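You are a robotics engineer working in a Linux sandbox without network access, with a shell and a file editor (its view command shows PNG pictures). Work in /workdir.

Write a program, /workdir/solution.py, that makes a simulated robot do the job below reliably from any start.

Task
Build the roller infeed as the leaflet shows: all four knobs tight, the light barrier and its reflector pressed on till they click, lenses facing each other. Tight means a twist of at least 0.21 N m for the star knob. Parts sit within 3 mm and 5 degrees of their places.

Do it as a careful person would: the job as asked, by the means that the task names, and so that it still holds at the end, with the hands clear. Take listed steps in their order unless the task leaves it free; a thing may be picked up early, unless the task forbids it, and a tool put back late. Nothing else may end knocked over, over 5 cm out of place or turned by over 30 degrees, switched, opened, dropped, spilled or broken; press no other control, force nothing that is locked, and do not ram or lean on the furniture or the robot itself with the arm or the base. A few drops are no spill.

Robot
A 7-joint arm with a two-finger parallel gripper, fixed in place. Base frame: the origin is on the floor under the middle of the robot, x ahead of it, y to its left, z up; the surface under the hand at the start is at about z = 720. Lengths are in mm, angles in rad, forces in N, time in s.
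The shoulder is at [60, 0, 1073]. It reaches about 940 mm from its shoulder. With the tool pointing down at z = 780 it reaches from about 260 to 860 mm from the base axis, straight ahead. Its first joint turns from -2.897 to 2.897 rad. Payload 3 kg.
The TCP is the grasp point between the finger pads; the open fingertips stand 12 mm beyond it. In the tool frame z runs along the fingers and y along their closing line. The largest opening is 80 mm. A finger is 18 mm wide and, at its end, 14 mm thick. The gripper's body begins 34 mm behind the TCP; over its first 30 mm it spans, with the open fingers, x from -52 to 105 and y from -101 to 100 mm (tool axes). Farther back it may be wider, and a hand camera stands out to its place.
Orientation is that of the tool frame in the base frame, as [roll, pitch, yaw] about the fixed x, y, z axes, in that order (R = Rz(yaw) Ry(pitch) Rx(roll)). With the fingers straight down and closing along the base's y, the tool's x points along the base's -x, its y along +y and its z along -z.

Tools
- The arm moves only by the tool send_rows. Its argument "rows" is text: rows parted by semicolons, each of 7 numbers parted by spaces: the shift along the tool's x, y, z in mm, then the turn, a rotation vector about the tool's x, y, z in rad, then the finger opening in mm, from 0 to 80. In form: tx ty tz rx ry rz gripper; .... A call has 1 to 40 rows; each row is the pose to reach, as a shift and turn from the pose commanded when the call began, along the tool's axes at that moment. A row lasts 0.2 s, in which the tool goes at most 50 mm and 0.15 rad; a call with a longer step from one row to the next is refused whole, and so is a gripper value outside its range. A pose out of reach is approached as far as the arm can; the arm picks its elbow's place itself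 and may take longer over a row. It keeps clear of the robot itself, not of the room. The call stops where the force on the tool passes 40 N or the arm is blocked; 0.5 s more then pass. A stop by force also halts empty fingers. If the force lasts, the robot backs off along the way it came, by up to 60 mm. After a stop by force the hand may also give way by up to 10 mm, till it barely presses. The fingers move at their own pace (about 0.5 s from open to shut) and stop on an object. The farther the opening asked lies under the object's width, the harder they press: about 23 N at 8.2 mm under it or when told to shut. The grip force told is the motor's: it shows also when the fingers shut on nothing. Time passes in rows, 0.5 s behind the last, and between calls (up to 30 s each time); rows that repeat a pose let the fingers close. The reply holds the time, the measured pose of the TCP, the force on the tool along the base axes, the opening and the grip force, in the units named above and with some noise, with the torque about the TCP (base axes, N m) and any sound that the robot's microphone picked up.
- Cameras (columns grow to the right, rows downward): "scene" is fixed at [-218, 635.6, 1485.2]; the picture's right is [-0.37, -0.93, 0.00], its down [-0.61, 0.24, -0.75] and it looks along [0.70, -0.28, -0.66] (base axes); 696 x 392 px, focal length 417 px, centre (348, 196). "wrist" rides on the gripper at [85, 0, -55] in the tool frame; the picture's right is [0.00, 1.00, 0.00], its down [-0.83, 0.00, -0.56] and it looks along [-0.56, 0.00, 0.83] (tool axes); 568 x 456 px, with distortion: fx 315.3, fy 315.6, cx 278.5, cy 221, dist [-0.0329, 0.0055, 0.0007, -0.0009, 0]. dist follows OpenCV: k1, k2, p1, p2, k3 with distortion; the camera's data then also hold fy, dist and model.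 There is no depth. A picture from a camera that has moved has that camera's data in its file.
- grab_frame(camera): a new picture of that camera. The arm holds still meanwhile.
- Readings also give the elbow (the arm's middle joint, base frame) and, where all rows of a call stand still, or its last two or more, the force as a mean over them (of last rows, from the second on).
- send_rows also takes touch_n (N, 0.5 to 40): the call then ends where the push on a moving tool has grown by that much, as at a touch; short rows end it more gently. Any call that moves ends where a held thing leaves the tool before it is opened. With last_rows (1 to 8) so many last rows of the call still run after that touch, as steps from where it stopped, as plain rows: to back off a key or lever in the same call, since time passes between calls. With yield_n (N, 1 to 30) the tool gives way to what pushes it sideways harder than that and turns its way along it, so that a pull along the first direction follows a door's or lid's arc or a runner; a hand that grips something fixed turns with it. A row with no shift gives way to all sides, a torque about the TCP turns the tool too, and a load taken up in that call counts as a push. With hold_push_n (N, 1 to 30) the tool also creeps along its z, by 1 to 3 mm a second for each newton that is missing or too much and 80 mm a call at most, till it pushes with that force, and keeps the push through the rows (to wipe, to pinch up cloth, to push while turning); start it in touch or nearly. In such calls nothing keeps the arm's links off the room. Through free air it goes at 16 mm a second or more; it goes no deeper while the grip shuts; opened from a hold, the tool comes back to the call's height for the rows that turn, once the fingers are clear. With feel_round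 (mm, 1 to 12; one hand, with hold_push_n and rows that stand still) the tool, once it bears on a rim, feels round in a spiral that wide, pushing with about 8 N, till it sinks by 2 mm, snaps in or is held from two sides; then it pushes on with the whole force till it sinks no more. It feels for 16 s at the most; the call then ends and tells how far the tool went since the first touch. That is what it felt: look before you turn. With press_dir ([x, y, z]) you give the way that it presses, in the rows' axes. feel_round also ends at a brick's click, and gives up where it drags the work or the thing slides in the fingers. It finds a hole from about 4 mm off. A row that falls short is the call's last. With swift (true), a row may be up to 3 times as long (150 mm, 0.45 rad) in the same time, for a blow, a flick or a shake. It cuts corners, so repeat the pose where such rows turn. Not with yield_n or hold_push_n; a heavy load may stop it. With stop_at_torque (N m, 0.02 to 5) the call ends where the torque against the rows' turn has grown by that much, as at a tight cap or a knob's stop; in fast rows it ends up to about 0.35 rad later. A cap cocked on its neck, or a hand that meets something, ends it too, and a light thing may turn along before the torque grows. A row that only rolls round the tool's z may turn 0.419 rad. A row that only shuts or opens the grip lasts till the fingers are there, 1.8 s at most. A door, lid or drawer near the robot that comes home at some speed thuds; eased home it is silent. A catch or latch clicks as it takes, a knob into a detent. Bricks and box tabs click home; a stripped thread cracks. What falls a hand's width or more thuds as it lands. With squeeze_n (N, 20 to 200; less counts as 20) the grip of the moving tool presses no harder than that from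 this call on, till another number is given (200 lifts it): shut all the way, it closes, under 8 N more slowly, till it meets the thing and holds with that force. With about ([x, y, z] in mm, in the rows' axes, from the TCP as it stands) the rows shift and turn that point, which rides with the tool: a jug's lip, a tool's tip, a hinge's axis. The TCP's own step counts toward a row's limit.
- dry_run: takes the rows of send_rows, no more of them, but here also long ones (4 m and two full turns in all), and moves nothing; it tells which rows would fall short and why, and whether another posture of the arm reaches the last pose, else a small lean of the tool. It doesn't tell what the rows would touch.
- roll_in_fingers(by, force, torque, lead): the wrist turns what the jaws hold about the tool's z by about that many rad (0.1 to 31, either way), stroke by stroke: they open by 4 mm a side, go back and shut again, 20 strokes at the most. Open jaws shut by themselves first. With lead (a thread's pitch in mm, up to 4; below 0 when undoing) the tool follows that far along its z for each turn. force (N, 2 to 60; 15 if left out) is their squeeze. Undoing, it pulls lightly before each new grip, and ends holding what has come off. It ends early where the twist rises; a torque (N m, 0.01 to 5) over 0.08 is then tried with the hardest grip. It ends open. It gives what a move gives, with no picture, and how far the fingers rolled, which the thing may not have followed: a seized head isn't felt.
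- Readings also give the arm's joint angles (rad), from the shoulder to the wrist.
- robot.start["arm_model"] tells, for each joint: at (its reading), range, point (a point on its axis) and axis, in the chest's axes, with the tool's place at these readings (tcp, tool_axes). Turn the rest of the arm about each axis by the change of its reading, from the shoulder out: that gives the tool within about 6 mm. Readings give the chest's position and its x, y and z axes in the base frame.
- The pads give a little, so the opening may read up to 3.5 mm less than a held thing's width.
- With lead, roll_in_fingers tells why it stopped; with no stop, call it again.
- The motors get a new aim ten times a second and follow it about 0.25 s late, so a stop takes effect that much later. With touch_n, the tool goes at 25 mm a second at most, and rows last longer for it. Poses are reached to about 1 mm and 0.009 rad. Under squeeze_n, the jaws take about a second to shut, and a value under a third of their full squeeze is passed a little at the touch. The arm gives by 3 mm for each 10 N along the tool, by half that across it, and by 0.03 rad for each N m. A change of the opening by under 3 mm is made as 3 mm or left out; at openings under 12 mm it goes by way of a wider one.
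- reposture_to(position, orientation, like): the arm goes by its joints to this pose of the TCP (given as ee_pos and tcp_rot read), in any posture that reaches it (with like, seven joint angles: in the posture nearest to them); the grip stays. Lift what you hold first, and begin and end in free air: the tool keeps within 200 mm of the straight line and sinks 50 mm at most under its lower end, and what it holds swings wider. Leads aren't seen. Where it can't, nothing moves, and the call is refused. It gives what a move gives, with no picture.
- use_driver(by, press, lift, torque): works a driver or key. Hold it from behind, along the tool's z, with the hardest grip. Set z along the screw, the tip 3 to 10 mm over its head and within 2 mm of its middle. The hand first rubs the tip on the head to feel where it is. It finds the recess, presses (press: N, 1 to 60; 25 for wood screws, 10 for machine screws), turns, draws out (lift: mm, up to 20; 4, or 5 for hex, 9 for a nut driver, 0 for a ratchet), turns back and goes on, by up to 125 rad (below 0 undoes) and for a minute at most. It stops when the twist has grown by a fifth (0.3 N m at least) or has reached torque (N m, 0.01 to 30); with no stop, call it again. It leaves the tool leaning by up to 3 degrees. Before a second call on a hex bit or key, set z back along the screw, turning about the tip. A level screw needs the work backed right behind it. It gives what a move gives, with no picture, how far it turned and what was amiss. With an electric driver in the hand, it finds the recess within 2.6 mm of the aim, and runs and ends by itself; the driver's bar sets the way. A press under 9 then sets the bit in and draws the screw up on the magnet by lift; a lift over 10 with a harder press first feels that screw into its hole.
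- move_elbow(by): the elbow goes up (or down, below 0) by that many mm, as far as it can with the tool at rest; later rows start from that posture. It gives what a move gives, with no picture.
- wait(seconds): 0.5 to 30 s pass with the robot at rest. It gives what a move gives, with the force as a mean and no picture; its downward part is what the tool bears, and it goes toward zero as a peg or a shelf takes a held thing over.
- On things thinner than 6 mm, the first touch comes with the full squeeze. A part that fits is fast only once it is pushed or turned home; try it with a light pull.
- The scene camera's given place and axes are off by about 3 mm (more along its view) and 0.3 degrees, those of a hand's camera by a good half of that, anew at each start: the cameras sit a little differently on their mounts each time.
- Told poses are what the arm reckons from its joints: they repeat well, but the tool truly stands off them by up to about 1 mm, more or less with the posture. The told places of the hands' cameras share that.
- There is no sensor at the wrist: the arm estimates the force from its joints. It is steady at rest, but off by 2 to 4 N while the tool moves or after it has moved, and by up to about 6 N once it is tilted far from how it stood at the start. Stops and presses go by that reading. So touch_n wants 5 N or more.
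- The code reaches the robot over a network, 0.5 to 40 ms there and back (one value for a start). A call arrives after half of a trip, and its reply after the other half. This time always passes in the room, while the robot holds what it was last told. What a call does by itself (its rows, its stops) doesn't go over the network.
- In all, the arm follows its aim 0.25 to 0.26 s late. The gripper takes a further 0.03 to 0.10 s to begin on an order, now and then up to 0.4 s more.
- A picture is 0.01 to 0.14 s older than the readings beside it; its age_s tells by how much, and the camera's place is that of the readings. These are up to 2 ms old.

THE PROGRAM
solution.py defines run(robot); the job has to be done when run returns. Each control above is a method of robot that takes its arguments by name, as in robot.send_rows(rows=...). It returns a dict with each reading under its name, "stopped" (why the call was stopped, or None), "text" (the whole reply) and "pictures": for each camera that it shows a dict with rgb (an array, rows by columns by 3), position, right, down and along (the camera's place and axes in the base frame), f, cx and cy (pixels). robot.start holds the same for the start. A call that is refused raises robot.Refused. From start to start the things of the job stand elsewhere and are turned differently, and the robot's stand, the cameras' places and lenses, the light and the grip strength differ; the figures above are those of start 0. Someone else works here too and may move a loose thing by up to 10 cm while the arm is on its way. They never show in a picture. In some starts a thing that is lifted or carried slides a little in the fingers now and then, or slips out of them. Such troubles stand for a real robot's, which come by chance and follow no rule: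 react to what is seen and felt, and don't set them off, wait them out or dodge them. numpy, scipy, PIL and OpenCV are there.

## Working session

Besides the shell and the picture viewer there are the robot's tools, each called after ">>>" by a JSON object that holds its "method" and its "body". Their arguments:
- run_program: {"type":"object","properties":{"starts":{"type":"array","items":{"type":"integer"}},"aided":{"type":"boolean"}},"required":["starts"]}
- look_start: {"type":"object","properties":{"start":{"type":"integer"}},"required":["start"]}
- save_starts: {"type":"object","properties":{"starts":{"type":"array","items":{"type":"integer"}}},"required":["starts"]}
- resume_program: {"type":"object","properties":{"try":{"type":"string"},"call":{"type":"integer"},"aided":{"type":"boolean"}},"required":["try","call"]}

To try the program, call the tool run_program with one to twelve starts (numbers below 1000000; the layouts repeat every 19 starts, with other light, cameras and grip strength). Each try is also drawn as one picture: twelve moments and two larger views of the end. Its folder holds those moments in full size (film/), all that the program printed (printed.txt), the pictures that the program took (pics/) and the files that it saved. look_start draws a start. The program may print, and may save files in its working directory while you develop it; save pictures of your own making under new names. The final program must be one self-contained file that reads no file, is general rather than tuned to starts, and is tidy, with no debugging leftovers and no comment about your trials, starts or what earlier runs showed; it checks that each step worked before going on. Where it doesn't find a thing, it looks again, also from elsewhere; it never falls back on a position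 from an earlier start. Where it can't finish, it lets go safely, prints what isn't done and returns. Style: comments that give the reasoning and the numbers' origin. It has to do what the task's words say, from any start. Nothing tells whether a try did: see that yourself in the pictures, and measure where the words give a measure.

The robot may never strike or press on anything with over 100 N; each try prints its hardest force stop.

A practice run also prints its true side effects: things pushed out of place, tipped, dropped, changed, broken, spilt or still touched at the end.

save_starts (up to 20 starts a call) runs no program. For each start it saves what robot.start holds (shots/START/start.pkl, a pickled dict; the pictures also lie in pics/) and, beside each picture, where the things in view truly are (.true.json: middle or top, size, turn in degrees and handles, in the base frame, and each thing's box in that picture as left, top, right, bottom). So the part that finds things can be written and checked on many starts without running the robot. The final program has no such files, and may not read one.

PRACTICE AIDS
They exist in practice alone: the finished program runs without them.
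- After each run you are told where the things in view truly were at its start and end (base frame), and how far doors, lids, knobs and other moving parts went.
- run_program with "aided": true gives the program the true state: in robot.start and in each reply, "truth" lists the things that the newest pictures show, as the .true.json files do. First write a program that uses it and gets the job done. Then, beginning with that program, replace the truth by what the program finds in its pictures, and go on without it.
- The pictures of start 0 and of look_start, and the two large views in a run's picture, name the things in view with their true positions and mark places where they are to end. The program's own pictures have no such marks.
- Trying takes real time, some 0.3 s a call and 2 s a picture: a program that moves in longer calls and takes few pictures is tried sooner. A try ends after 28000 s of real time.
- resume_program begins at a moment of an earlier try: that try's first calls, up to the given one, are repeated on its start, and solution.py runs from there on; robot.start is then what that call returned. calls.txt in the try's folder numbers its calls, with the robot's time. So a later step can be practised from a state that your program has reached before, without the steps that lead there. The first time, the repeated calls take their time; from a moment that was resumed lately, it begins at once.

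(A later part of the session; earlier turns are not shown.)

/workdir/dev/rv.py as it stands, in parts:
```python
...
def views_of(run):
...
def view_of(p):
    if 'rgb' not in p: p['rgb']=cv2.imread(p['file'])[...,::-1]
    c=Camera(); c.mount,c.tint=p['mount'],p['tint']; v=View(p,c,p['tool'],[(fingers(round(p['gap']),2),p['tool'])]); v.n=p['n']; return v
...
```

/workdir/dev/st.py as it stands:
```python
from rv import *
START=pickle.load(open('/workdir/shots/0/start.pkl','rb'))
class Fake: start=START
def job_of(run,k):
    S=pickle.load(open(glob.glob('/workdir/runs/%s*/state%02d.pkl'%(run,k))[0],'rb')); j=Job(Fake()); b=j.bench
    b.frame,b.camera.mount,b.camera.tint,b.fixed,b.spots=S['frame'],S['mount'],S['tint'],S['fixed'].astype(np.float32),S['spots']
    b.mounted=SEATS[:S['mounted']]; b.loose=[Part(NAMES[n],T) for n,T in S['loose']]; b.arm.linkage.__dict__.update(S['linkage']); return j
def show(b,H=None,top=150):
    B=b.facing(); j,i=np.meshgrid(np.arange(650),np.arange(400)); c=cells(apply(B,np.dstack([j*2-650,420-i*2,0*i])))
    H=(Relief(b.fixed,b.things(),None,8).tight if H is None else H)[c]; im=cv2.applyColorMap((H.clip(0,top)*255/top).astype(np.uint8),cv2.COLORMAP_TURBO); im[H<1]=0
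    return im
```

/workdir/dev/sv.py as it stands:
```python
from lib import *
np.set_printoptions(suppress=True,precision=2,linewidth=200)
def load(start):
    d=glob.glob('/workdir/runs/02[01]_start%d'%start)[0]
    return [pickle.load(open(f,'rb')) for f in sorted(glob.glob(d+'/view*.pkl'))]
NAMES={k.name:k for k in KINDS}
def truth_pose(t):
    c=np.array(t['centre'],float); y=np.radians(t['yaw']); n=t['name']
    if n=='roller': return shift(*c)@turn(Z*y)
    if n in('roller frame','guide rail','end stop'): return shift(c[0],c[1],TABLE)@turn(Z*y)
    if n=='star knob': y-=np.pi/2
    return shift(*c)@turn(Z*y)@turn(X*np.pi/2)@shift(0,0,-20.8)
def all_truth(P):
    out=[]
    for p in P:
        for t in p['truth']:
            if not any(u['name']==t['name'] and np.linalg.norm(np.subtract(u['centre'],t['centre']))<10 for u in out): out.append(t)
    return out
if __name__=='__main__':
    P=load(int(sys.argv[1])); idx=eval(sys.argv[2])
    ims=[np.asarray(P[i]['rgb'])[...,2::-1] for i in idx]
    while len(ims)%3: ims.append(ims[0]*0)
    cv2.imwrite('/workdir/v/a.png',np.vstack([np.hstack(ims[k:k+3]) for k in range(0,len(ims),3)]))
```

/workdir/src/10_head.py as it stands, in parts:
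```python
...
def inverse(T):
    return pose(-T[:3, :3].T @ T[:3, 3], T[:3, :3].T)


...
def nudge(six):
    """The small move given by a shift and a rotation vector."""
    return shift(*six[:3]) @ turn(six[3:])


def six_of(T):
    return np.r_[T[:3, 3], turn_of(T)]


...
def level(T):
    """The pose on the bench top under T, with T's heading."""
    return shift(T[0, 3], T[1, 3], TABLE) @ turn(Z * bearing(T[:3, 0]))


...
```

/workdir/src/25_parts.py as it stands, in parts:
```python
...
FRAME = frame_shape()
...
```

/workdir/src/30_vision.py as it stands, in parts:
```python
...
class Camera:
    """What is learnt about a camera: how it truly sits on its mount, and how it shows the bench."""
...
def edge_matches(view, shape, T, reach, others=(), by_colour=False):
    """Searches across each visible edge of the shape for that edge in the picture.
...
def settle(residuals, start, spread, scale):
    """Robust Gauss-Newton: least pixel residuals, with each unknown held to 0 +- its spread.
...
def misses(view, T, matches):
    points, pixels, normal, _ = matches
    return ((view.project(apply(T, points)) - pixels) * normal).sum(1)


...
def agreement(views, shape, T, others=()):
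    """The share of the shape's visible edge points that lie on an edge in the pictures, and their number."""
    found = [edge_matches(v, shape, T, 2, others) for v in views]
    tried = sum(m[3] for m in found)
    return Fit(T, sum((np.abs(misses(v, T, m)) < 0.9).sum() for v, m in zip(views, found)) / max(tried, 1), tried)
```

```bash
cd /workdir/dev && cat > t43.py <<'EOF'
from st import *
for run in sys.argv[1:]:
    A=views_of(run); ns=sorted(A); j=job_of(run,0); b=j.bench
    cam=Camera(); cam.tint=b.camera.tint
    V=[view_of(A[n]) for n in ns[:24]]
    for v in V: v.camera=cam; v.f0=v.focal.copy(); v.c0=v.centre.copy()
    far,near=V[:20:2],V[20:24]; views=far+near; F=b.frame
    def placed(x):
        cam.mount=nudge(x[6:12])
        for v in views: v.focal=v.f0*(1+x[12]); v.centre=v.c0+x[13:15]
        return level(F)@nudge(x[:6])
    for name,sz,sf in (('base',1,1e-6),('z0',0.05,1e-6),('lens',1,0.01),('lens z0',0.05,0.01)):
        spread=np.array([5,5,sz,.003,.003,.02,3,3,3,.005,.005,.005,sf,sf*200,sf*200])
        x=np.r_[six_of(inverse(level(F))@F),six_of(b.camera.mount),0,0,0]
        for reach in (5,3,2,2,2):
            found=[edge_matches(v,FRAME,placed(x),reach) for v in views]
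            def residuals(x):
                T=placed(x); return np.concatenate([misses(v,T,m) for v,m in zip(views,found)])
            x=settle(residuals,x,spread,0.6*reach)
        r=residuals(x); T=placed(x)
        print(run,name,'mad %.3f'%np.median(abs(r)),len(r),'near %.2f far %.2f'%(agreement(near,FRAME,T).share,agreement(far,FRAME,T).share),(x*[1,1,1,1e3,1e3,1e3,1,1,1,1e3,1e3,1e3,100,1,1]).round(1))
EOF
python t43.py 030_start12 030_start14 030_start15 029_start7 030_start0
```

```text
030_start12 base mad 0.175 3077 near 1.00 far 0.99 [-0.  -0.  -1.9  0.5  0.7 -0.   0.8  0.4 -0.6 -0.6 -1.2 -2.9 -0.  -0.  -0. ]
030_start12 z0 mad 0.192 3059 near 1.00 far 0.97 [ 0.  -0.  -0.1  0.1  0.7 -0.2  0.8  1.6 -2.2  0.1 -1.1 -2.8  0.  -0.   0. ]
030_start12 lens mad 0.177 3079 near 1.00 far 1.00 [-0.   0.  -2.1  0.5  0.7  0.4  0.6  0.3 -0.4 -0.3 -1.9 -3.2 -0.  -0.6 -0.1]
030_start12 lens z0 mad 0.199 3051 near 1.00 far 0.99 [-0.  -0.  -0.1 -0.1  0.6  0.2  0.6  1.7 -2.6 -1.  -1.9 -3.   0.2 -0.5  0.5]
030_start14 base mad 0.178 2951 near 0.92 far 0.99 [-0.   0.  -1.6  1.9 -0.5 -0.  -1.  -0.7  2.5 -0.9  3.  -1.5  0.  -0.  -0. ]
030_start14 z0 mad 0.240 2924 near 0.93 far 0.99 [ 0.   0.  -0.1  1.7 -0.8 -0.1 -1.   0.2  1.3 -0.3  2.8 -1.5  0.  -0.   0. ]
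030_start14 lens mad 0.170 2932 near 0.92 far 0.99 [-0.1  0.  -1.6  1.9 -0.8  0.3 -1.2 -0.8  2.4  0.   1.9 -1.7  0.  -0.7 -0.4]
030_start14 lens z0 mad 0.222 2936 near 0.94 far 0.99 [-0.1  0.  -0.   1.4 -1.3  0.3 -1.2  0.3  0.6 -0.7  1.9 -1.7  0.2 -0.7  0.2]
030_start15 base mad 0.134 2964 near 1.00 far 1.00 [-0.   0.  -1.1 -1.9 -0.6 -0.  -1.6 -0.  -0.3 -1.   2.3 -0.3  0.  -0.  -0. ]
030_start15 z0 mad 0.143 2945 near 1.00 far 1.00 [-0.   0.  -0.1 -2.2 -0.6 -0.  -1.6  0.6 -1.1 -0.5  2.3 -0.3  0.  -0.  -0. ]
030_start15 lens mad 0.115 2960 near 1.00 far 1.00 [-0.   0.  -1.  -2.  -0.7  0.3 -1.8 -0.  -0.8 -0.1  1.6 -0.5  0.2 -0.5 -0.4]
030_start15 lens z0 mad 0.125 2955 near 1.00 far 1.00 [-0.   0.  -0.  -2.3 -0.7  0.3 -1.8  0.6 -1.9 -0.6  1.6 -0.5  0.3 -0.5 -0. ]
029_start7 base mad 0.185 2971 near 1.00 far 1.00 [-0.  -0.   0.8 -0.7  0.7 -0.   1.9  0.8 -3.5  1.6  1.8  0.1 -0.  -0.  -0. ]
029_start7 z0 mad 0.191 2982 near 1.00 far 1.00 [-0.   0.   0.  -0.5  0.7 -0.   1.9  0.4 -2.9  1.3  1.9  0.2 -0.  -0.  -0. ]
029_start7 lens mad 0.183 2975 near 1.00 far 1.00 [-0.   0.   0.5 -0.6  0.8  0.1  1.8  0.6 -3.   2.9  1.3  0.  -0.1 -0.3 -0.6]
029_start7 lens z0 mad 0.182 2984 near 1.00 far 1.00 [-0.   0.   0.  -0.5  0.8  0.2  1.8  0.2 -2.4  3.1  1.2  0.1 -0.2 -0.3 -0.8]
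030_start0 base mad 0.139 3047 near 0.99 far 1.00 [-0.   0.  -0.1 -1.8 -0.9 -0.  -1.1  2.2 -0.3  0.4 -0.4 -1.   0.  -0.  -0. ]
030_start0 z0 mad 0.139 3046 near 0.99 far 1.00 [-0.   0.  -0.  -1.8 -0.9  0.  -1.1  2.2 -0.4  0.4 -0.4 -1.   0.  -0.  -0. ]
030_start0 lens mad 0.126 3058 near 0.99 far 1.00 [-0.   0.  -0.4 -1.7 -1.   0.4 -1.3  1.8  0.1  2.3 -1.4 -1.3 -0.  -0.6 -0.9]
030_start0 lens z0 mad 0.124 3059 near 0.99 far 1.00 [-0.   0.  -0.  -1.8 -1.   0.3 -1.3  2.1 -0.3  2.1 -1.3 -1.2  0.  -0.5 -0.7]
```

```bash
cd /workdir/dev && python rv.py 030_start0 "[70,165]" 1.3
```

```text
(no output)
```

View /workdir/v/a.png

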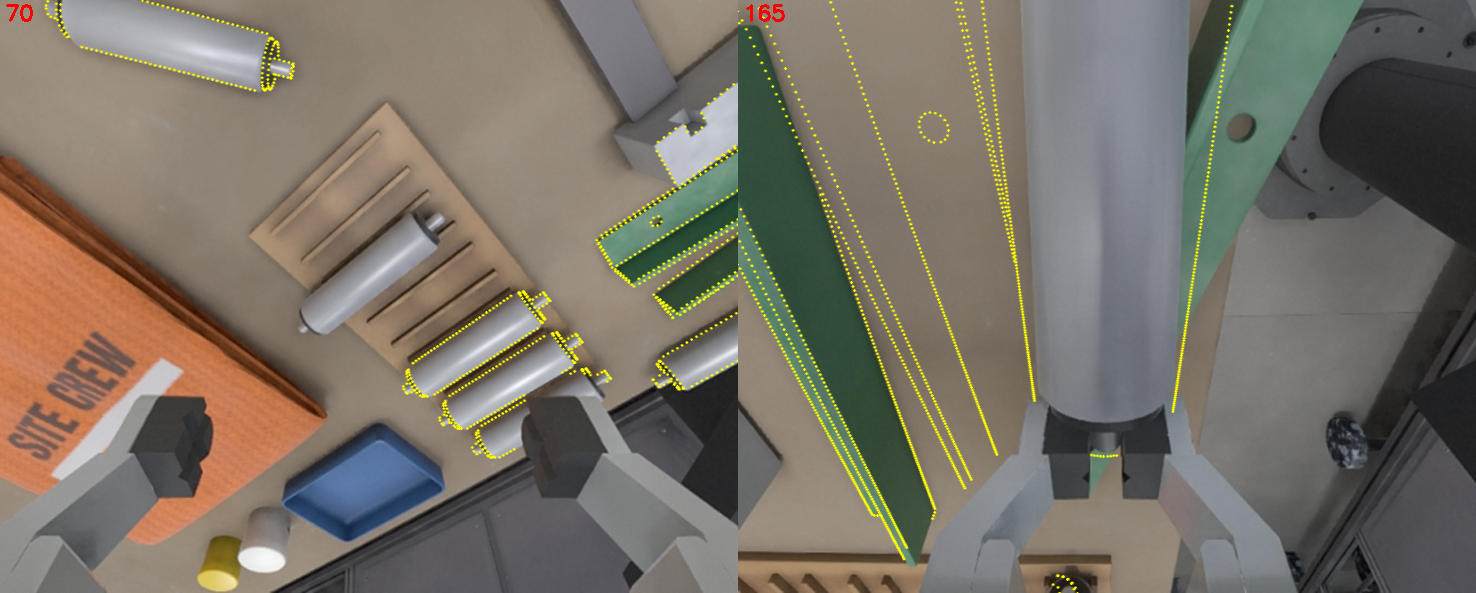

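```bash
cd /workdir && n=$(grep -n "FILL seat5" runs/030_start13/log.txt | cut -d: -f1); grep -n "FILL" runs/030_start13/log.txt | cut -c1-60 | head -8; m=$(grep -n "FILL seat6" runs/030_start13/log.txt | cut -d: -f1); sed -n $n,${m}p runs/030_start13/log.txt | grep -v "travel\|repo\|frame_in" | cut -c1-250 | head -75
```

```text
44:  52  175   61 === FILL seat0 roller
72:  68  194  110 === FILL seat1 roller
101:  85  209  136 === FILL seat2 roller
131: 102  225  163 === FILL seat3 roller
161: 119  245  191 === FILL seat4 roller
218: 154  285  256 === FILL seat5 roller
291: 197  331  326 === FILL seat6 end stop
323: 215  351  355 === FILL seat7 guide rail
 154  285  256 === FILL seat5 roller
 154  286  256 plan [[star knob@[625.  130.4 734.1]] seat9] -> [star knob@[625.  130.4 734.1] Move(hold [ 0.    2.    8.    1.21 -1.21  1.21] w16 take 31.6 leave 31.6 goal [654.61  86.16 734.1    0.77   1.72   1.72] lean 0 stop)]  
 154  287  256 plan [[reflector@[695.9 188.5 727.8]] seat13] -> [reflector@[695.9 188.5 727.8] Move(hold [ 0.    8.   33.5   1.21 -1.21  1.21] w26 take 41.7 leave 41.7 goal [734.52 180.25 727.8    1.56  -0.17  -0.17] lean 0 stop)]  
 154  287  256 plan [[] seat5] -> None  
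 154  288  256 plan [[roller@[431.2 600.4 735. ]] seat5] -> [roller@[431.2 600.4 735. ] Move(hold [ 0.   65.    8.    2.22  2.22  0.  ] w8 take 23.8 leave 23.8 goal [400.   670.   735.     0.     0.     2.45] lean 0 stop)]  
 154  290  256 plan [[roller@[431.2 600.4 735. ]] seat5] -> [roller@[431.2 600.4 735. ] Move(hold [ 0.   65.    8.    2.22  2.22  0.  ] w8 take 23.8 leave 23.8 goal [400.   670.   735.     0.     0.     2.45] lean 0 stop)]  
 155  291  261   . send 12  [445.2, 567.5, 834.4] F [0.4, 0.2, 1.8] Tz -0.18 gap 36.3 q3 0.26 
 156  291  262   . send 3  [445.7, 566.5, 834.6] F [1.2, 0.6, 2.5] Tz -0.24 gap 79.6 q3 0.26 
 157  293  262 confirm [roller@[430.4 599.6 735. ] [v157]] -> True [Fit(0.93/157) Fit(0.93/159)]x6 moved [ 1.05  0.5  -0.    0.   -0.    0.01] truth off [-0.6 -0.4 -0. ] yaw -159.0 tilt 72
 157  294  262 plan [[roller@[430.4 599.6 735. ]] seat5] -> [roller@[430.4 599.6 735. ] Move(hold [ 0.   65.    8.    2.22  2.22  0.  ] w8 take 23.8 leave 23.8 goal [400.   670.   735.     0.     0.     2.46] lean 0 stop)]  
 158  294  265   . send 5  [441.0, 533.5, 776.2] F [1.1, 1.4, 1.7] Tz -0.27 gap 23.3 q3 -0.15 
 159  296  265 confirm [roller@[430.3 599.5 735. ] [v157 v159]] -> True [Fit(0.89/297) Fit(0.88/141)]x6 moved [ 0.14  0.08 -0.01 -0.   -0.    0.  ] truth off [-0.7 -0.5 -0. ] yaw -159.0 tilt 72
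 160  296  268   . send 8 {'touch_n': 8} [451.1, 538.0, 742.9] F [0.7, 0.6, 0.8] Tz -0.16 gap 23.3 q3 -0.15 
 161  297  269   . send 3 {'squeeze_n': 200} [451.1, 538.0, 743.0] F [1.1, 1.9, 1.8] Tz -0.09 gap 7.3 q3 -0.15 
 162  297  271   . send 6 {'touch_n': 12} [450.6, 537.4, 762.9] F [-0.9, 2.7, -1.2] Tz -0.16 gap 7.1 q3 -0.14 
 162  297  271 lift [20 Move(hold [ 0.   65.    8.    2.22  2.22  0.  ] w8 take 23.8 leave 23.8 goal [400.   670.   735.     0.     0.     2.46] lean 0 stop)] -> True  
 163  299  274   . send 13  [359.2, 620.3, 781.3] F [0.7, 0.0, 1.0] Tz -0.28 gap 7.1 q3 -0.07 
 164  300  274 see_hold [v164] RAISED Setback("how it sits in the fingers can't be told") [Fit(0.62/13) Fit(0.06/35) Fit(0.36/11) Fit(0.40/10)]
 164  300  274 plan [[roller@[400.4 670.4 773.3]] seat5 0] -> [roller@[400.4 670.4 773.3] Move(hold [ 0.   64.86  8.22  2.22  2.22 -0.  ] w8 take None leave 23.8 goal [400.   670.   735.     0.     0.     2.45] lean 0 stop)]  
 165  301  275   . send 2  [359.3, 620.4, 781.3] F [0.2, -0.4, 1.6] Tz -0.26 gap 7.1 q3 -0.07 
 166  302  275 see_hold [v166] -> None [Fit(0.55/20) Fit(0.20/10)]x12 slid [ 0.39  0.16  0.96  0.   -0.    0.  ] truth off [ 1.   3.4 20.2] yaw 174.0 tilt 66
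 167  303  277   . send 5  [359.6, 619.6, 752.3] F [0.6, -0.3, 0.9] Tz -0.12 gap 7.1 q3 -0.07 
 168  303  277 see_hold [v168] -> None [Fit(0.35/20) Fit(0.90/29)]x2 slid [-0.18  0.11  1.65 -0.    0.06 -0.  ] truth off [-0.2  0.4 -0.1] yaw 147.0 tilt 64
 169  304  278   . send 2  [359.4, 620.5, 754.5] F [-0.5, -0.3, -0.6] Tz -0.15 gap 7.1 q3 -0.08 
 170  305  278 see_hold [v170] -> None [Fit(0.22/27) Fit(0.55/11)]x12 slid [-0.53 -0.02  0.    0.    0.07 -0.  ] truth off [-0.7  0.3  0.6] yaw 149.0 tilt 63
 171  305  280   . send 2  [359.2, 619.7, 753.9] F [1.6, 0.5, 0.2] Tz -0.11 gap 7.1 q3 -0.10 
 172  307  280 see_hold [v172] RAISED Setback("how it sits in the fingers can't be told") [Fit(0.02/108) Fit(0.02/45) Fit(0.40/10) Fit(0.40/10)]
 173  308  282   . send 35  [360.7, 616.6, 857.1] F [0.4, 2.6, 0.6] Tz -0.24 gap 0.0 q3 -0.11  stopped in row 6: the held thing left the tool; the commanded pose is now the measured one
 174  308  284   . send 6 {'touch_n': 15} [357.3, 613.3, 891.4] F [0.7, 1.0, -0.8] Tz -0.21 gap 0.0 q3 -0.11 
 175  309  287   . send 10  [306.5, 620.1, 933.3] F [0.3, 0.0, 1.1] Tz -0.26 gap 0.0 q3 -0.19 
 176  309  288   . send 3  [306.7, 620.1, 933.3] F [0.3, 0.2, 1.3] Tz -0.28 gap 80.0 q3 -0.19 
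 178  310  292   . send 15  [358.3, 562.4, 933.6] F [0.8, 0.5, 0.2] Tz -0.02 gap 80.0 q3 -0.02 
 180  312  295   . send 15  [414.8, 616.2, 933.7] F [0.3, 0.4, -0.8] Tz -0.05 gap 80.0 q3 0.21 
 181  313  295 review [[v177 v179 v181]] -> None [Fit(0.98/143) Fit(0.98/143)]x1 9
 181  314  295 find_missing [[v177 v179 v181] [[360.7 616.6 720.    0.    0.    0. ] [480 480 72]]] -> True [Fit(0.91/331) Fit(0.91/331)]x1 missing []; last [('roller@[387.6 654.4 735. ]', array([-0., -0.,  1.]), 'truth off [-0.4  0.4  0. ] yaw 140.0
 181  314  295 search [[360.7 616.6 857.1]] -> None  
 181  315  295 plan [[star knob@[625.  130.4 734.1]] seat9] -> [star knob@[625.  130.4 734.1] Move(hold [ 0.    2.    8.    1.21 -1.21  1.21] w16 take 31.6 leave 31.6 goal [654.61  86.16 734.1    0.77   1.72   1.72] lean 0 stop)]  
 181  315  295 plan [[reflector@[695.9 188.5 727.8]] seat13] -> [reflector@[695.9 188.5 727.8] Move(hold [ 0.    8.   33.5   1.21 -1.21  1.21] w26 take 41.7 leave 41.7 goal [734.52 180.25 727.8    1.56  -0.17  -0.17] lean 0 stop)]  
 181  315  295 plan [[] seat5] -> None  
 181  315  295 plan [[roller@[387.6 654.4 735. ]] seat5] -> [roller@[387.6 654.4 735. ] Move(hold [ 0.    0.    8.    2.22 -2.22  0.  ] w30 take 46 leave 36 goal [569.24 228.8  756.12   0.     0.    -0.78] lean 0 SEAT)]  
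 181  315  295 plan [[roller@[387.6 654.4 735. ]] seat5] -> [roller@[387.6 654.4 735. ] Move(hold [ 0.    0.    8.    2.22 -2.22  0.  ] w30 take 46 leave 36 goal [569.24 228.8  756.12   0.     0.    -0.78] lean 0 SEAT)]  
 182  316  302   . send 20  [377.6, 642.0, 838.6] F [1.5, 1.2, 0.5] Tz -0.16 gap 80.0 q3 -0.16 
 183  317  302 confirm [roller@[387.5 654.5 735. ] [v183]] -> True [Fit(0.86/169) Fit(0.86/174)]x6 moved [-0.21 -0.04 -0.   -0.   -0.    0.  ] truth off [-0.5  0.5 -0. ] yaw 140.0 tilt 68
 183  317  302 plan [[roller@[387.5 654.5 735. ]] seat5] -> [roller@[387.5 654.5 735. ] Move(hold [ 0.    0.    8.    2.22 -2.22  0.  ] w30 take 46 leave 36 goal [569.24 228.8  756.12   0.     0.    -0.78] lean 0 SEAT)]  
 184  318  303   . send 3  [387.1, 654.6, 778.3] F [1.2, -1.1, 0.7] Tz -0.12 gap 46.0 q3 -0.14 
 185  320  303 confirm [roller@[387.2 654.6 735. ] [v183 v185]] -> True [Fit(0.88/396) Fit(0.88/226)]x6 moved [-0.26 -0.09 -0.01 -0.    0.   -0.  ] truth off [-0.8  0.6 -0. ] yaw 140.0 tilt 68
 186  320  306   . send 9 {'touch_n': 8} [386.6, 654.7, 743.2] F [0.2, 0.1, 2.6] Tz -0.11 gap 46.0 q3 -0.13 
 187  321  308   . send 3 {'squeeze_n': 200} [386.6, 654.7, 743.4] F [0.1, 0.4, 3.6] Tz -0.05 gap 29.2 q3 -0.13 
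 188  321  309   . send 6 {'touch_n': 12} [386.4, 654.6, 763.4] F [0.6, 0.5, -2.9] Tz -0.07 gap 29.2 q3 -0.14 
 188  321  309 lift [20 Move(hold [ 0.    0.    8.    2.22 -2.22  0.  ] w30 take 46 leave 36 goal [569.24 228.8  756.12   0.     0.    -0.78] lean 0 SEAT)] -> True  
 189  324  316   . send 30  [568.6, 228.6, 821.6] F [1.2, 2.0, 0.1] Tz -0.11 gap 29.2 q3 -0.24 
 190  325  316 see_hold [v190] -> None [Fit(0.85/213) Fit(0.86/213)]x2 slid [ 0.32  1.22  0.58  0.   -0.   -0.  ] truth off [-1.3  0.4 -0.2] yaw 135.0 tilt 68
 191  326  318   . send 5  [569.2, 227.7, 793.2] F [0.9, 0.3, 0.3] Tz -0.07 gap 29.2 q3 -0.24 
 192  326  318 see_hold [v192] -> None [Fit(0.83/211) Fit(0.83/212)]x2 slid [-0.19 -0.07 -0.18  0.   -0.    0.  ] truth off [-0.5  0.6 -0.4] yaw 135.0 tilt 68
 193  327  319   . send 2  [569.1, 227.8, 793.3] F [0.9, 0.4, 0.3] Tz -0.09 gap 29.2 q3 -0.24 
 194  329  323   . send 18 {'touch_n': 6} [570.1, 228.4, 765.2] F [-0.1, -0.3, 3.1] Tz -0.09 gap 29.2 q3 -0.21  stopped in row 17: the force on the tool changed by as much as was asked; the commanded pose now lies on the row's line, as far along as t
 194  329  323 lower [[568.86 229.12 756.45   0.     0.    -0.77] 0] -> None  off [ 0.23  0.53  0.15  0.   -0.   -0.  ]
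 195  329  324   . send 3  [569.2, 228.6, 765.2] F [1.2, -1.0, 0.5] Tz -0.19 gap 35.9 q3 -0.21 
 196  330  326   . send 6  [569.5, 228.7, 800.5] F [1.0, 0.5, -0.6] Tz 0.04 gap 36.1 q3 -0.23 
 197  331  326 confirm [roller@[568.9 229.8 756.4] [v197]] -> True [Fit(0.94/191) Fit(0.90/195)]x5 moved [-0.39  0.51 -0.    0.    0.   -0.  ] truth off [-1.1  0.8 -0.6] yaw 136.0 tilt 79
 197  331  326 === FILL seat6 end stop
```

```bash
cd /workdir && n=$(grep -n "didn't go home\|feel_in" runs/030_start14/log.txt | head -1 | cut -d: -f1); sed -n $((n-16)),$((n+48))p runs/030_start14/log.txt | grep -v "travel\|repo\|plan \[" | cut -c1-230 | sed 's/stopped in row/row/; s/the force on the tool changed.*/TOUCH/'; grep "FILL" runs/030_start17/log.txt | tail -7 | cut -c1-50; grep "see_star" runs/030_start17/log.txt | cut -c1-200 | sed -n 1,40p | awk '{print $1,$9,$10,$11,$12,$14,$15}' | tr '\n' ';'
```

```text
 209  332  345 see_hold [v209] -> None [Fit(0.94/256) Fit(0.92/256)]x2 slid [-0.45 -0.1  -0.74 -0.    0.    0.  ] truth off [-0.3  0.7 -1.8] yaw -47.0 tilt 0
 209  334  345 frame_in [v209] -> [459.97 494.12 718.38   0.    -0.    -0.81] [Fit(0.83/654) Fit(0.83/654)]x1 d [-0.92  0.51 -0.02 -0.54 -0.98  6.33]
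 210  335  348   . send 5  [476.9, 563.8, 803.2] F [0.1, -0.4, 3.8] Tz -0.06 gap 3.8 q3 0.07 
 211  336  348 see_hold [v211] -> None [Fit(0.96/255) Fit(0.97/257)]x2 slid [ 0.04  0.06 -0.15 -0.   -0.    0.  ] truth off [-0.9  0.6 -1.2] yaw -47.0 tilt 1
 211  336  348 frame_in [v211] -> [459.93 493.91 718.47   0.    -0.    -0.82] [Fit(0.83/678) Fit(0.83/678)]x1 d [-0.8   0.34  0.07 -0.51 -0.85  5.48]
 212  337  349   . send 2  [476.7, 564.2, 801.5] F [0.1, -0.6, 4.4] Tz -0.09 gap 3.8 q3 0.07 
 213  339  349 see_hold [v213] -> None [Fit(0.94/256) Fit(0.96/249)]x2 slid [ 0.02 -0.02 -0.22 -0.   -0.01  0.  ] truth off [-0.1  1.  -1.7] yaw -47.0 tilt 2
 213  339  349 frame_in [v213] -> [460.05 494.05 718.68   0.    -0.    -0.82] [Fit(0.82/689) Fit(0.82/689)]x1 d [-0.82  0.52  0.28  0.52 -0.59  5.41]
 214  341  351   . send 2  [476.5, 564.2, 801.1] F [-0.3, -0.7, 4.3] Tz -0.09 gap 3.8 q3 0.06 
 215  341  351 see_hold [v215] -> None [Fit(0.95/244) Fit(0.96/245)]x2 slid [ 0.08  0.05 -0.06 -0.   -0.02  0.  ] truth off [-0.3  0.8 -1. ] yaw -47.0 tilt 2
 215  342  351 frame_in [v215] -> [460.05 493.94 718.64   0.    -0.    -0.82] [Fit(0.85/668) Fit(0.85/668)]x1 d [-0.74  0.45  0.24 -0.35 -1.45  5.42]
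 216  343  352   . send 2  [476.7, 563.7, 801.6] F [-0.2, -1.1, 3.9] Tz -0.16 gap 3.8 q3 0.04 
 217  344  354   . send 12 {'touch_n': 6} [477.2, 564.0, 799.0] F [0.2, -2.4, 1.7] Tz -0.09 gap 3.8 q3 0.04  row 5: TOUCH
 218  345  355   . send 11 {'touch_n': 6} [477.0, 564.1, 798.8] F [0.2, -1.1, 0.8] Tz -0.17 gap 3.8 q3 0.04  row 4: TOUCH
 218  345  355 lower [[487.11 573.08 764.68   0.    -0.    -0.82] 0] -> None  off [-0.18  0.67 13.08  0.01 -0.    0.  ]
 219  355  367   . send 3 {'hold_push_n': 10, 'feel_round': 3} [476.8, 563.2, 791.4] F [0.3, -2.4, 1.4] Tz -0.05 gap 3.8 q3 0.04  row 3: it sank and bears again, or is held from two sides; the commanded pose is now the 
 219  355  367 feel_in [10] -> False  
 220  356  369   . send 4 {'touch_n': 12} [476.5, 563.3, 802.2] F [-0.1, -1.0, -0.5] Tz -0.13 gap 3.8 q3 0.04 
 220  356  369 lift [11 Move(hold [  0.   -14.    22.     3.14   0.     0.  ] w4 take 20 leave 20 goal [487.75 572.02 764.52   0.    -0.    -0.82] lean 0 SEAT)] -> True  
 221  357  370   . send 6  [477.5, 562.8, 830.4] F [0.0, -1.9, 0.6] Tz 0.03 gap 3.8 q3 0.07 
 222  358  370 see_hold [v222] -> None [Fit(0.53/248) Fit(0.95/239)]x2 slid [ 0.24  0.09 -0.87 -0.   -0.08 -0.  ] truth off [-0.6  0.5 -1. ] yaw -47.0 tilt 5
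 222  358  370 frame_in [v222] -> [459.99 494.03 718.74   0.    -0.    -0.81] [Fit(0.83/683) Fit(0.83/683)]x1 d [-0.84  0.46  0.34 -0.41 -1.87  6.26]
 223  359  372   . send 5  [475.9, 564.2, 799.6] F [0.0, -0.3, 0.4] Tz 0.06 gap 3.8 q3 0.02 
 224  360  372 see_hold [v224] -> None [Fit(0.96/238) Fit(0.95/238)]x2 slid [ 0.25  0.02  0.28  0.   -0.   -0.  ] truth off [-0.7  0.4 -0.9] yaw -46.0 tilt 1
 224  361  372 frame_in [v224] -> [460.   493.85 718.67   0.    -0.    -0.82] [Fit(0.80/673) Fit(0.80/673)]x1 d [-0.71  0.34  0.27  0.2  -1.49  4.98]
 225  361  374   . send 2  [476.3, 563.9, 800.0] F [0.1, -0.5, 0.2] Tz 0.05 gap 3.8 q3 0.02 
 226  362  376   . send 12 {'touch_n': 6} [477.0, 564.2, 794.4] F [1.0, -0.8, -0.2] Tz 0.02 gap 3.8 q3 0.02  row 6: TOUCH
 227  364  377   . send 9 {'touch_n': 6} [476.7, 564.2, 793.9] F [0.8, -0.8, 0.5] Tz -0.09 gap 3.8 q3 0.03  row 3: TOUCH
 227  364  377 lower [[487.07 572.95 764.74   0.    -0.    -0.82] 0] -> None  off [-0.21  0.4   8.69  0.    0.    0.  ]
 228  378  394   . send 3 {'hold_push_n': 10, 'feel_round': 3} [475.8, 563.4, 789.4] F [0.5, -2.4, 7.9] Tz 0.09 gap 3.8 q3 0.04 
 228  378  394 feel_in [10] -> False  
 229  379  395   . send 4 {'touch_n': 12} [475.6, 562.7, 793.8] F [3.8, 1.7, -1.7] Tz 0.18 gap 3.8 q3 0.04 
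 229  379  395 lift [11 Move(hold [ -0.1  -14.01  21.14  -3.14  -0.    -0.04] w4 take None leave 20 goal [487.75 572.02 764.52   0.    -0.    -0.82] lean 2 SEAT)] -> True  
 230  382  400   . send 22  [431.1, 305.5, 1081.2] F [-0.8, -1.1, -0.9] Tz 0.04 gap 3.8 q3 -0.11 
 232  383  403   . send 11  [282.8, 426.2, 1080.8] F [0.1, -2.2, -0.9] Tz -0.07 gap 3.8 q3 0.04 
 234  387  408   . send 19  [476.4, 561.9, 829.5] F [-0.4, -1.3, 0.3] Tz -0.16 gap 3.8 q3 0.05 
 235  388  408 see_hold [v235] -> None [Fit(0.89/237) Fit(0.92/236)]x2 slid [ 0.01 -0.11 -0.12 -0.01 -0.02  0.  ] truth off [-0.1  0.1 -1.1] yaw -47.0 tilt 2
 235  388  408 frame_in [v235] -> [459.98 493.79 718.48   0.    -0.    -0.81] [Fit(0.85/692) Fit(0.85/692)]x1 d [-0.98  0.23  0.08 -0.69 -2.11 -2.05]
 236  389  410   . send 5  [477.1, 562.4, 799.6] F [0.8, -1.8, -0.5] Tz -0.09 gap 3.8 q3 0.04 
 237  390  410 see_hold [v237] -> None [Fit(0.95/237) Fit(0.94/236)]x2 slid [-0.2   0.53 -0.25  0.   -0.01  0.  ] truth off [-0.9  0.4 -0.7] yaw -47.0 tilt 1
 237  391  410 frame_in [v237] -> [459.84 493.62 718.44   0.    -0.    -0.82] [Fit(0.80/603) Fit(0.80/603)]x1 d [-0.95  0.02  0.03 -0.51 -2.05 -3.34]
 238  391  412   . send 2  [476.8, 563.6, 799.1] F [0.8, -2.0, -0.6] Tz -0.07 gap 3.8 q3 0.04 
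 239  393  414   . send 11 {'touch_n': 6} [476.8, 563.8, 790.0] F [0.8, -1.8, -0.2] Tz -0.03 gap 3.8 q3 0.04  row 8: TOUCH
 240  394  415   . send 7 {'touch_n': 6} [476.6, 563.8, 790.3] F [0.6, -2.1, 0.7] Tz -0.05 gap 3.8 q3 0.04  row 3: TOUCH
 240  394  415 lower [[486.88 572.78 764.44   0.    -0.    -0.82] 0] -> None  off [-0.17 -0.07  5.77  0.   -0.    0.  ]
 241  402  424   . send 3 {'hold_push_n': 10, 'feel_round': 3} [477.5, 564.1, 785.5] F [0.0, -2.7, 2.7] Tz -0.04 gap 3.8 q3 0.03  row 3: it sank and bears again, or is held from two sides; the commanded pose is now the 
 241  402  424 feel_in [10] -> False  
 242  402  425   . send 3  [477.5, 564.1, 785.5] F [0.9, -2.3, 0.8] Tz -0.14 gap 19.8 q3 0.03 
 243  402  427   . send 6  [473.3, 568.9, 819.5] F [1.3, -1.2, -0.4] Tz -0.06 gap 19.8 q3 0.04 
 244  404  427 confirm [guide rail@[487.5 573.5 778.4] [v244]] -> True [Fit(0.98/455) Fit(0.98/324)]x5 moved [-0.05  1.   -0.   -0.    0.   -0.  ] truth off [-0.5  0.5 -1.6] yaw -47.0 tilt 0
 244  404  427 === FILL seat8 guide rail
 245  405  430   . send 9  [338.8, 295.9, 836.8] F [0.2, -1.3, 0.9] Tz 0.08 gap 19.8 q3 0.12 
 246  405  431   . send 3  [338.7, 296.1, 836.7] F [0.2, -1.5, 0.8] Tz 0.1 gap 80.0 q3 0.12 
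 247  406  431 confirm [guide rail@[326.1 308.2 729.9] [v247]] -> True [Fit(0.78/421) Fit(0.91/401)]x6 moved [ 1.56 -0.27 -4.05  0.02 -0.02  0.  ] truth off [-0.9  1.2 -4.1] yaw 136.0 tilt 0
 193  325  318 === FILL seat8 guide rail
 213  344  346 === FILL seat9 star knob
 478  576  761 === FILL seat10 star knob
 576  714  990 === FILL seat11 star knob
 691  868 1246 === FILL seat12 star knob
 799 1017 1506 === FILL seat13 reflector
 853 1060 1590 === FILL seat14 light barrier
251 seat9] -> 5.21 [Fit(0.85/121) yaw 20;382 ] seat9] -> 2.12 Fit(0.81/141)]x6 yaw;387 seat9] -> 1.81 [Fit(0.24/135) yaw 55;472 seat9] -> -0.09 [Fit(0.34/134) yaw 51;477 seat9] -> -0.01 [Fit(0.82/129) yaw 41;517 seat10] -> 5.24 [Fit(0.76/131) yaw 34;548 seat10] -> 1.92 [Fit(0.71/153) yaw 12;553 seat10] -> 1.65 [Fit(0.75/166) yaw 44;570 seat10] -> 0.02 [Fit(0.74/136) yaw 42;575 seat10] -> -0.01 [Fit(0.74/148) yaw 34;632 seat11] -> 5.00 [Fit(0.78/117) yaw 14;643 seat11] -> 4.88 [Fit(0.71/166) yaw 48;648 seat11] -> 4.82 [Fit(0.72/156) yaw 9;685 ] seat11] -> 0.57 Fit(0.78/138)]x6 yaw;690 seat11] -> 0.66 [Fit(0.76/142) yaw 19;750 seat12] -> 5.35 [Fit(0.81/129) yaw 35;793 seat12] -> 0.39 [Fit(0.75/160) yaw 42;798 seat12] -> 0.72 [Fit(0.77/162) yaw 34;
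```

```bash
cd /workdir && wc -l src/*.py && cat src/10_head.py src/25_parts.py
```

```text
   95 src/10_head.py
  178 src/20_shapes.py
  146 src/25_parts.py
  237 src/30_vision.py
  240 src/35_search.py
  106 src/38_relief.py
  187 src/40_arm.py
  158 src/45_plan.py
  247 src/50_bench.py
  380 src/60_job.py
 1974 total
import collections
import functools
import itertools

import cv2
import numpy as np
from scipy import ndimage
from scipy.spatial.transform import Rotation


class Setback(Exception):
    """A step went wrong in a way that a new look and a new try may mend."""


# ---------------------------------------------------------------------------
# Poses: 4 x 4 matrices, lengths in mm.
# ---------------------------------------------------------------------------

X, Y, Z = np.eye(3)
QUARTER, HALF = np.pi / 2, np.pi  # of a turn
TABLE = 720.0  # height of the bench top, from the task
SHOULDER = np.array([60.0, 0.0, 1073.0])  # from the task


def unit(v):
    v = np.asarray(v, float)
    return v / np.maximum(np.linalg.norm(v, axis=-1, keepdims=True), 1e-9)


def pose(place=(0, 0, 0), axes=np.eye(3)):
    T = np.eye(4)
    T[:3, :3], T[:3, 3] = axes, place
    return T


def shift(x=0.0, y=0.0, z=0.0):
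    return pose((x, y, z))


def turn(vector):
    return pose(axes=Rotation.from_rotvec(np.asarray(vector, float)).as_matrix())


def turn_of(T):
    return Rotation.from_matrix(T[:3, :3]).as_rotvec()


def inverse(T):
    return pose(-T[:3, :3].T @ T[:3, 3], T[:3, :3].T)


def apply(T, points):
    return np.asarray(points, float) @ T[:3, :3].T + T[:3, 3]


def nudge(six):
    """The small move given by a shift and a rotation vector."""
    return shift(*six[:3]) @ turn(six[3:])


def six_of(T):
    return np.r_[T[:3, 3], turn_of(T)]


def turned_about(T, point, vector):
    """T after a turn about a point, both given in the base frame."""
    return shift(*point) @ turn(vector) @ shift(*-np.asarray(point)) @ T


def bearing(v):
    return float(np.arctan2(v[1], v[0]))


def wrap(angle):
    return (angle + np.pi) % (2 * np.pi) - np.pi


def angle_between(a, b):
    return float(np.arccos(np.clip(unit(a) @ unit(b), -1, 1)))


def spaced(a, b, pitch):
    """Even steps from a to b, both included, none longer than the pitch."""
    return np.linspace(a, b, int(np.ceil(np.linalg.norm(np.subtract(b, a)) / pitch)) + 1)


def level(T):
    """The pose on the bench top under T, with T's heading."""
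    return shift(T[0, 3], T[1, 3], TABLE) @ turn(Z * bearing(T[:3, 0]))


def cross2(a, b):
    return a[..., 0] * b[..., 1] - a[..., 1] * b[..., 0]


# ---------------------------------------------------------------------------
# The kit. Its sizes come from fitting these shapes to close wrist pictures;
# where each part goes is what the leaflet shows.
# ---------------------------------------------------------------------------

# The frame: origin on the bench under its middle, x toward the end stop, -y the label's side.
BEAM_TOP = 46.0
SLOTS = -133.0 + 47.0 * np.arange(6)
GROOVE = 141.0
STUDS = [(x, y) for y in (77.0, -77.0) for x in (-109.5, 31.5)]
PEG_X, PEG_Y = 118.0, 79.0  # the square peg is at -y, the flat one at +y
LENS_HEIGHT = 29.0  # over the foot of the light barrier and of the reflector


def frame_shape():
    inner, outer, end, notch_end = 58.1, 89.75, 154.85, 67.55
    beam = [(end, inner), (end, outer), (-end, outer), (-end, inner)]
    for x, half in [*((x, 4.75) for x in SLOTS), (GROOVE, 3.7)]:
        beam += [(x - half, inner), (x - half, notch_end), (x + half, notch_end), (x + half, inner)]
    beams = [Prism(np.array(beam) * [1, side], 0, BEAM_TOP, edges="hi") for side in (1, -1)]
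    bars = [box(x - 15, x + 15, -inner, inner, 0, 10, edges="") for x in (-130, 0, 135)]
    studs = [Prism(circle(3, x, y, 12), BEAM_TOP, BEAM_TOP + 10.5, edges="") for x, y in STUDS]
    pegs = [box(PEG_X - a, PEG_X + a, y - b, y + b, BEAM_TOP, BEAM_TOP + 11, edges="")
            for y, a, b in ((-PEG_Y, 4.6, 4.6), (PEG_Y, 9, 2.5))]
    return Shape("metal", *beams, *bars, *studs, *pegs)


FRAME = frame_shape()

# How a part can lie on the bench, and how often it must then be set down anew before the hand
# can take it the way that it is mounted.
Rest = collections.namedtuple("Rest", "pose stops")
# The middle between the pads, the line along which the jaws close, the width there, a cost for
# choosing it, and by how much the TCP may stay short of that middle. The fingertips must get
# well past the middle of what is round.
Pinch = collections.namedtuple("Pinch", "point across width cost shorts", defaults=[range(0, 13, 2)])


class Kind:
    """A kind of part. Its own z points up once it is mounted.

    rests:  (rotation vector, stops) for each way to lie, and optionally the height of what it lies on
    twins:  rotation vectors that leave the part as it is
    alike:  more that leave only its outline as it is
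    lean:   how far the tool may lean while it mounts the part
    rise:   how far over its seat the part is clear of the frame
    slants: angles by which the jaws may come askew, to reach farther; the part tips to meet the pads
    """

    def __init__(self, name, count, shape, rests, pinches, lean, rise, twins=(), alike=(), slants=()):
        self.name, self.count, self.shape, self.lean, self.rise = name, count, shape, lean, rise
        self.slants = [0, *slants, *(-angle for angle in slants)]
        self.pinches = [Pinch(*p) for p in pinches]
        self.twins = [turned_about(np.eye(4), shape.middle, v) for v in (0 * Z, *twins)]
        self.alike = self.twins + [turned_about(np.eye(4), shape.middle, v) for v in alike]
        self.rests, self.looks = [], []
        for vector, stops, *raised in rests:
            T = turn(vector) @ shift(*-shape.middle)
            T = shift(z=sum(raised) - apply(T, shape.corners)[:, 2].min()) @ T
            if not raised:
                self.rests.append(Rest(T, stops))
            if not any(np.allclose((T @ a)[2], U[2]) for a in self.alike for U in self.looks):
                self.looks.append(T)

    def snapped(self, T):
        """The pose T made level, if it is nearly one of the ways to lie; and whether it is."""
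        if self is ROLLER:  # its spin means nothing: take the one with x level
            across = unit(np.cross(T[:3, 1], Z))
            T = pose(T[:3, 3], np.c_[across, T[:3, 1], np.cross(across, T[:3, 1])])
        middle, best = apply(T, self.shape.middle), (1.0, T)
        for rest, a in itertools.product(self.looks, self.alike):
            up = T[:3, :3] @ (rest @ a)[2, :3]
            tilt, drop = angle_between(up, Z), middle[2] - TABLE - apply(rest, self.shape.middle)[2]
            if np.hypot(tilt / 0.1, drop / 6) < best[0]:
                U = shift(z=-drop) @ turned_about(T, middle, unit(np.cross(up, Z)) * tilt)
                best = (np.hypot(tilt / 0.1, drop / 6), U)
        return best[1], best[0] < 1


def star_outline():
    angle = np.arange(40) * 2 * np.pi / 40
    return (14.3 + 2.15 * np.cos(5 * angle))[:, None] * np.c_[-np.sin(angle), np.cos(angle)]


def sensor_kind(name, colour, width, depth):
    """A box that looks along its +y and has its socket in its foot."""
    return Kind(name, 1, Shape(colour, box(-width / 2, width / 2, -depth / 2, depth / 2, 0, 41.5)),
                rests=[(0 * X, 0), *((QUARTER * v, 1) for v in (X, -X, Y, -Y)), (HALF * X, 2)],
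                pinches=[*(((0, 0, z), across, w, cost + (z < 20))
                           for z in (33.5, 8) for across, w, cost in ((X, width, 0), (Y, depth, 0.5))),
                         ((0, 0, 20.75), Z, 41.5, 1)],
                lean=0.1, rise=11, alike=HALF * np.eye(3))


# Origin at its middle, y along the axle. On their board the rollers lie 6 mm higher, and the
# fingertips clear its ribs with the TCP 4 mm over the axle.
ROLLER = Kind("roller", 6,
              Shape("grey", Prism(circle(15), -51, 51, "y", "side"), Prism(circle(13.6), -52.4, 52.4, "y", "lo hi"),
                    Prism(circle(12.4), -55.3, 55.3, "y", "lo hi"), Prism(circle(3.9, facets=24), -66, 66, "y")),
              rests=[(0 * X, 0), (0 * X, 0, 6)],
              pinches=[*(((0, y, 0), X, 30, abs(y) / 30, (4, 6, 8)) for y in (0, 22, -22, 44, -44)),
                       *(((0, y, 0), X, 7.8, 6, (0, 2, 4, 6, 8)) for y in (65, -65))],
              lean=0.6, rise=24, twins=[HALF * Z], slants=(0.15, 0.25, 0.33))
# The others have their origin under the middle of the face that they stand on when mounted.
STOP = Kind("end stop", 1,
            Shape("yellow", Prism([(8.9, 56), (3, 56), (3, 66.6), (-3, 66.6), (-3, 56), (-8.9, 56), (-8.9, -56),
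                                   (-3, -56), (-3, -66.6), (3, -66.6), (3, -56), (8.9, -56)], 0, 64.8)),
            rests=[(0 * X, 0), (QUARTER * X, 1), (QUARTER * Y, 2)],
            pinches=[*(((0, y, z), X, 17.8, abs(y) / 60) for y in (0, 22, -22, 44, -44) for z in (53, 12)),
                     *(((0, y, 32.5), Z, 65, 1) for y in (0, 42, -42))],
            lean=0.6, rise=34, twins=HALF * np.eye(3), slants=(0.22, 0.44))
# An angle along x with its upright flange at -y, and two holes for the studs.
RAIL = Kind("guide rail", 2,
            Shape("green", Prism([(-16, 0), (16, 0), (16, 3.7), (-12, 3.7), (-12, 27.9), (-16, 27.9)],
                                 -109.8, 109.8, "x"),
                  *(Prism(circle(3.8, x, 3, 16), 0, 3.7, edges="hi", solid=False) for x in (-70.7, 70.7))),
            rests=[(0 * X, 0), (QUARTER * Y, 1), (-QUARTER * Y, 1), (QUARTER * X, 2)],
            pinches=[((x, *point), across, 4, abs(x) / 40) for x in (0, 30, -30, 85, -85)
                     for point, across in (((-14, 20), Y), ((8, 2), Z))],
            lean=0.45, rise=11)
# It lies on two lobes of its star, level or with its stem on the bench too. Jaws that close
# square to a lobe meet it evenly from both sides.
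KNOB = Kind("star knob", 4,
            Shape("black", Prism(circle(7.8), 0, 12, edges="lo side"), Prism(circle(7.4), 12, 28.8, edges="side"),
                  Prism(star_outline(), 28.8, 41.4), middle=(0, 0, 20.7)),
            rests=[(0 * X, 0), (QUARTER * X, 1), ((QUARTER - 0.21) * X, 1), (HALF * X, 2)],
            pinches=[*(((0, 0, z), turn(Z * k * HALF / 5)[:3, 0], width, cost, range(least, 9, 2))
                       for z, width, cost, least in ((35, 31, 0, 4), (8, 15.6, 1, 0)) for k in range(5)),
                     ((0, 0, 20.7), Z, 41.4, 1)],
            lean=0.1, rise=7, twins=[Z * k * 2 * HALF / 5 for k in range(1, 5)])
REFLECTOR = sensor_kind("reflector", "red", 25.7, 15.6)
BARRIER = sensor_kind("light barrier", "blue", 25.7, 19.5)
KINDS = (ROLLER, STOP, RAIL, KNOB, REFLECTOR, BARRIER)

# The seats in the frame's axes, in the leaflet's order. The rails' flanges face the rollers, and
# the lenses face each other.
Seat = collections.namedtuple("Seat", "kind pose")
SEATS = [*(Seat(ROLLER, shift(x, 0, 37)) for x in SLOTS),
         Seat(STOP, shift(GROOVE, 0, 12)),
         Seat(RAIL, shift(-39, 74, BEAM_TOP)),
         Seat(RAIL, shift(-39, -74, BEAM_TOP) @ turn(HALF * Z)),
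         *(Seat(KNOB, shift(x, y, BEAM_TOP + 4)) for x, y in STUDS),
         Seat(REFLECTOR, shift(PEG_X, PEG_Y, BEAM_TOP) @ turn(HALF * Z)),
         Seat(BARRIER, shift(PEG_X, -PEG_Y, BEAM_TOP))]
```

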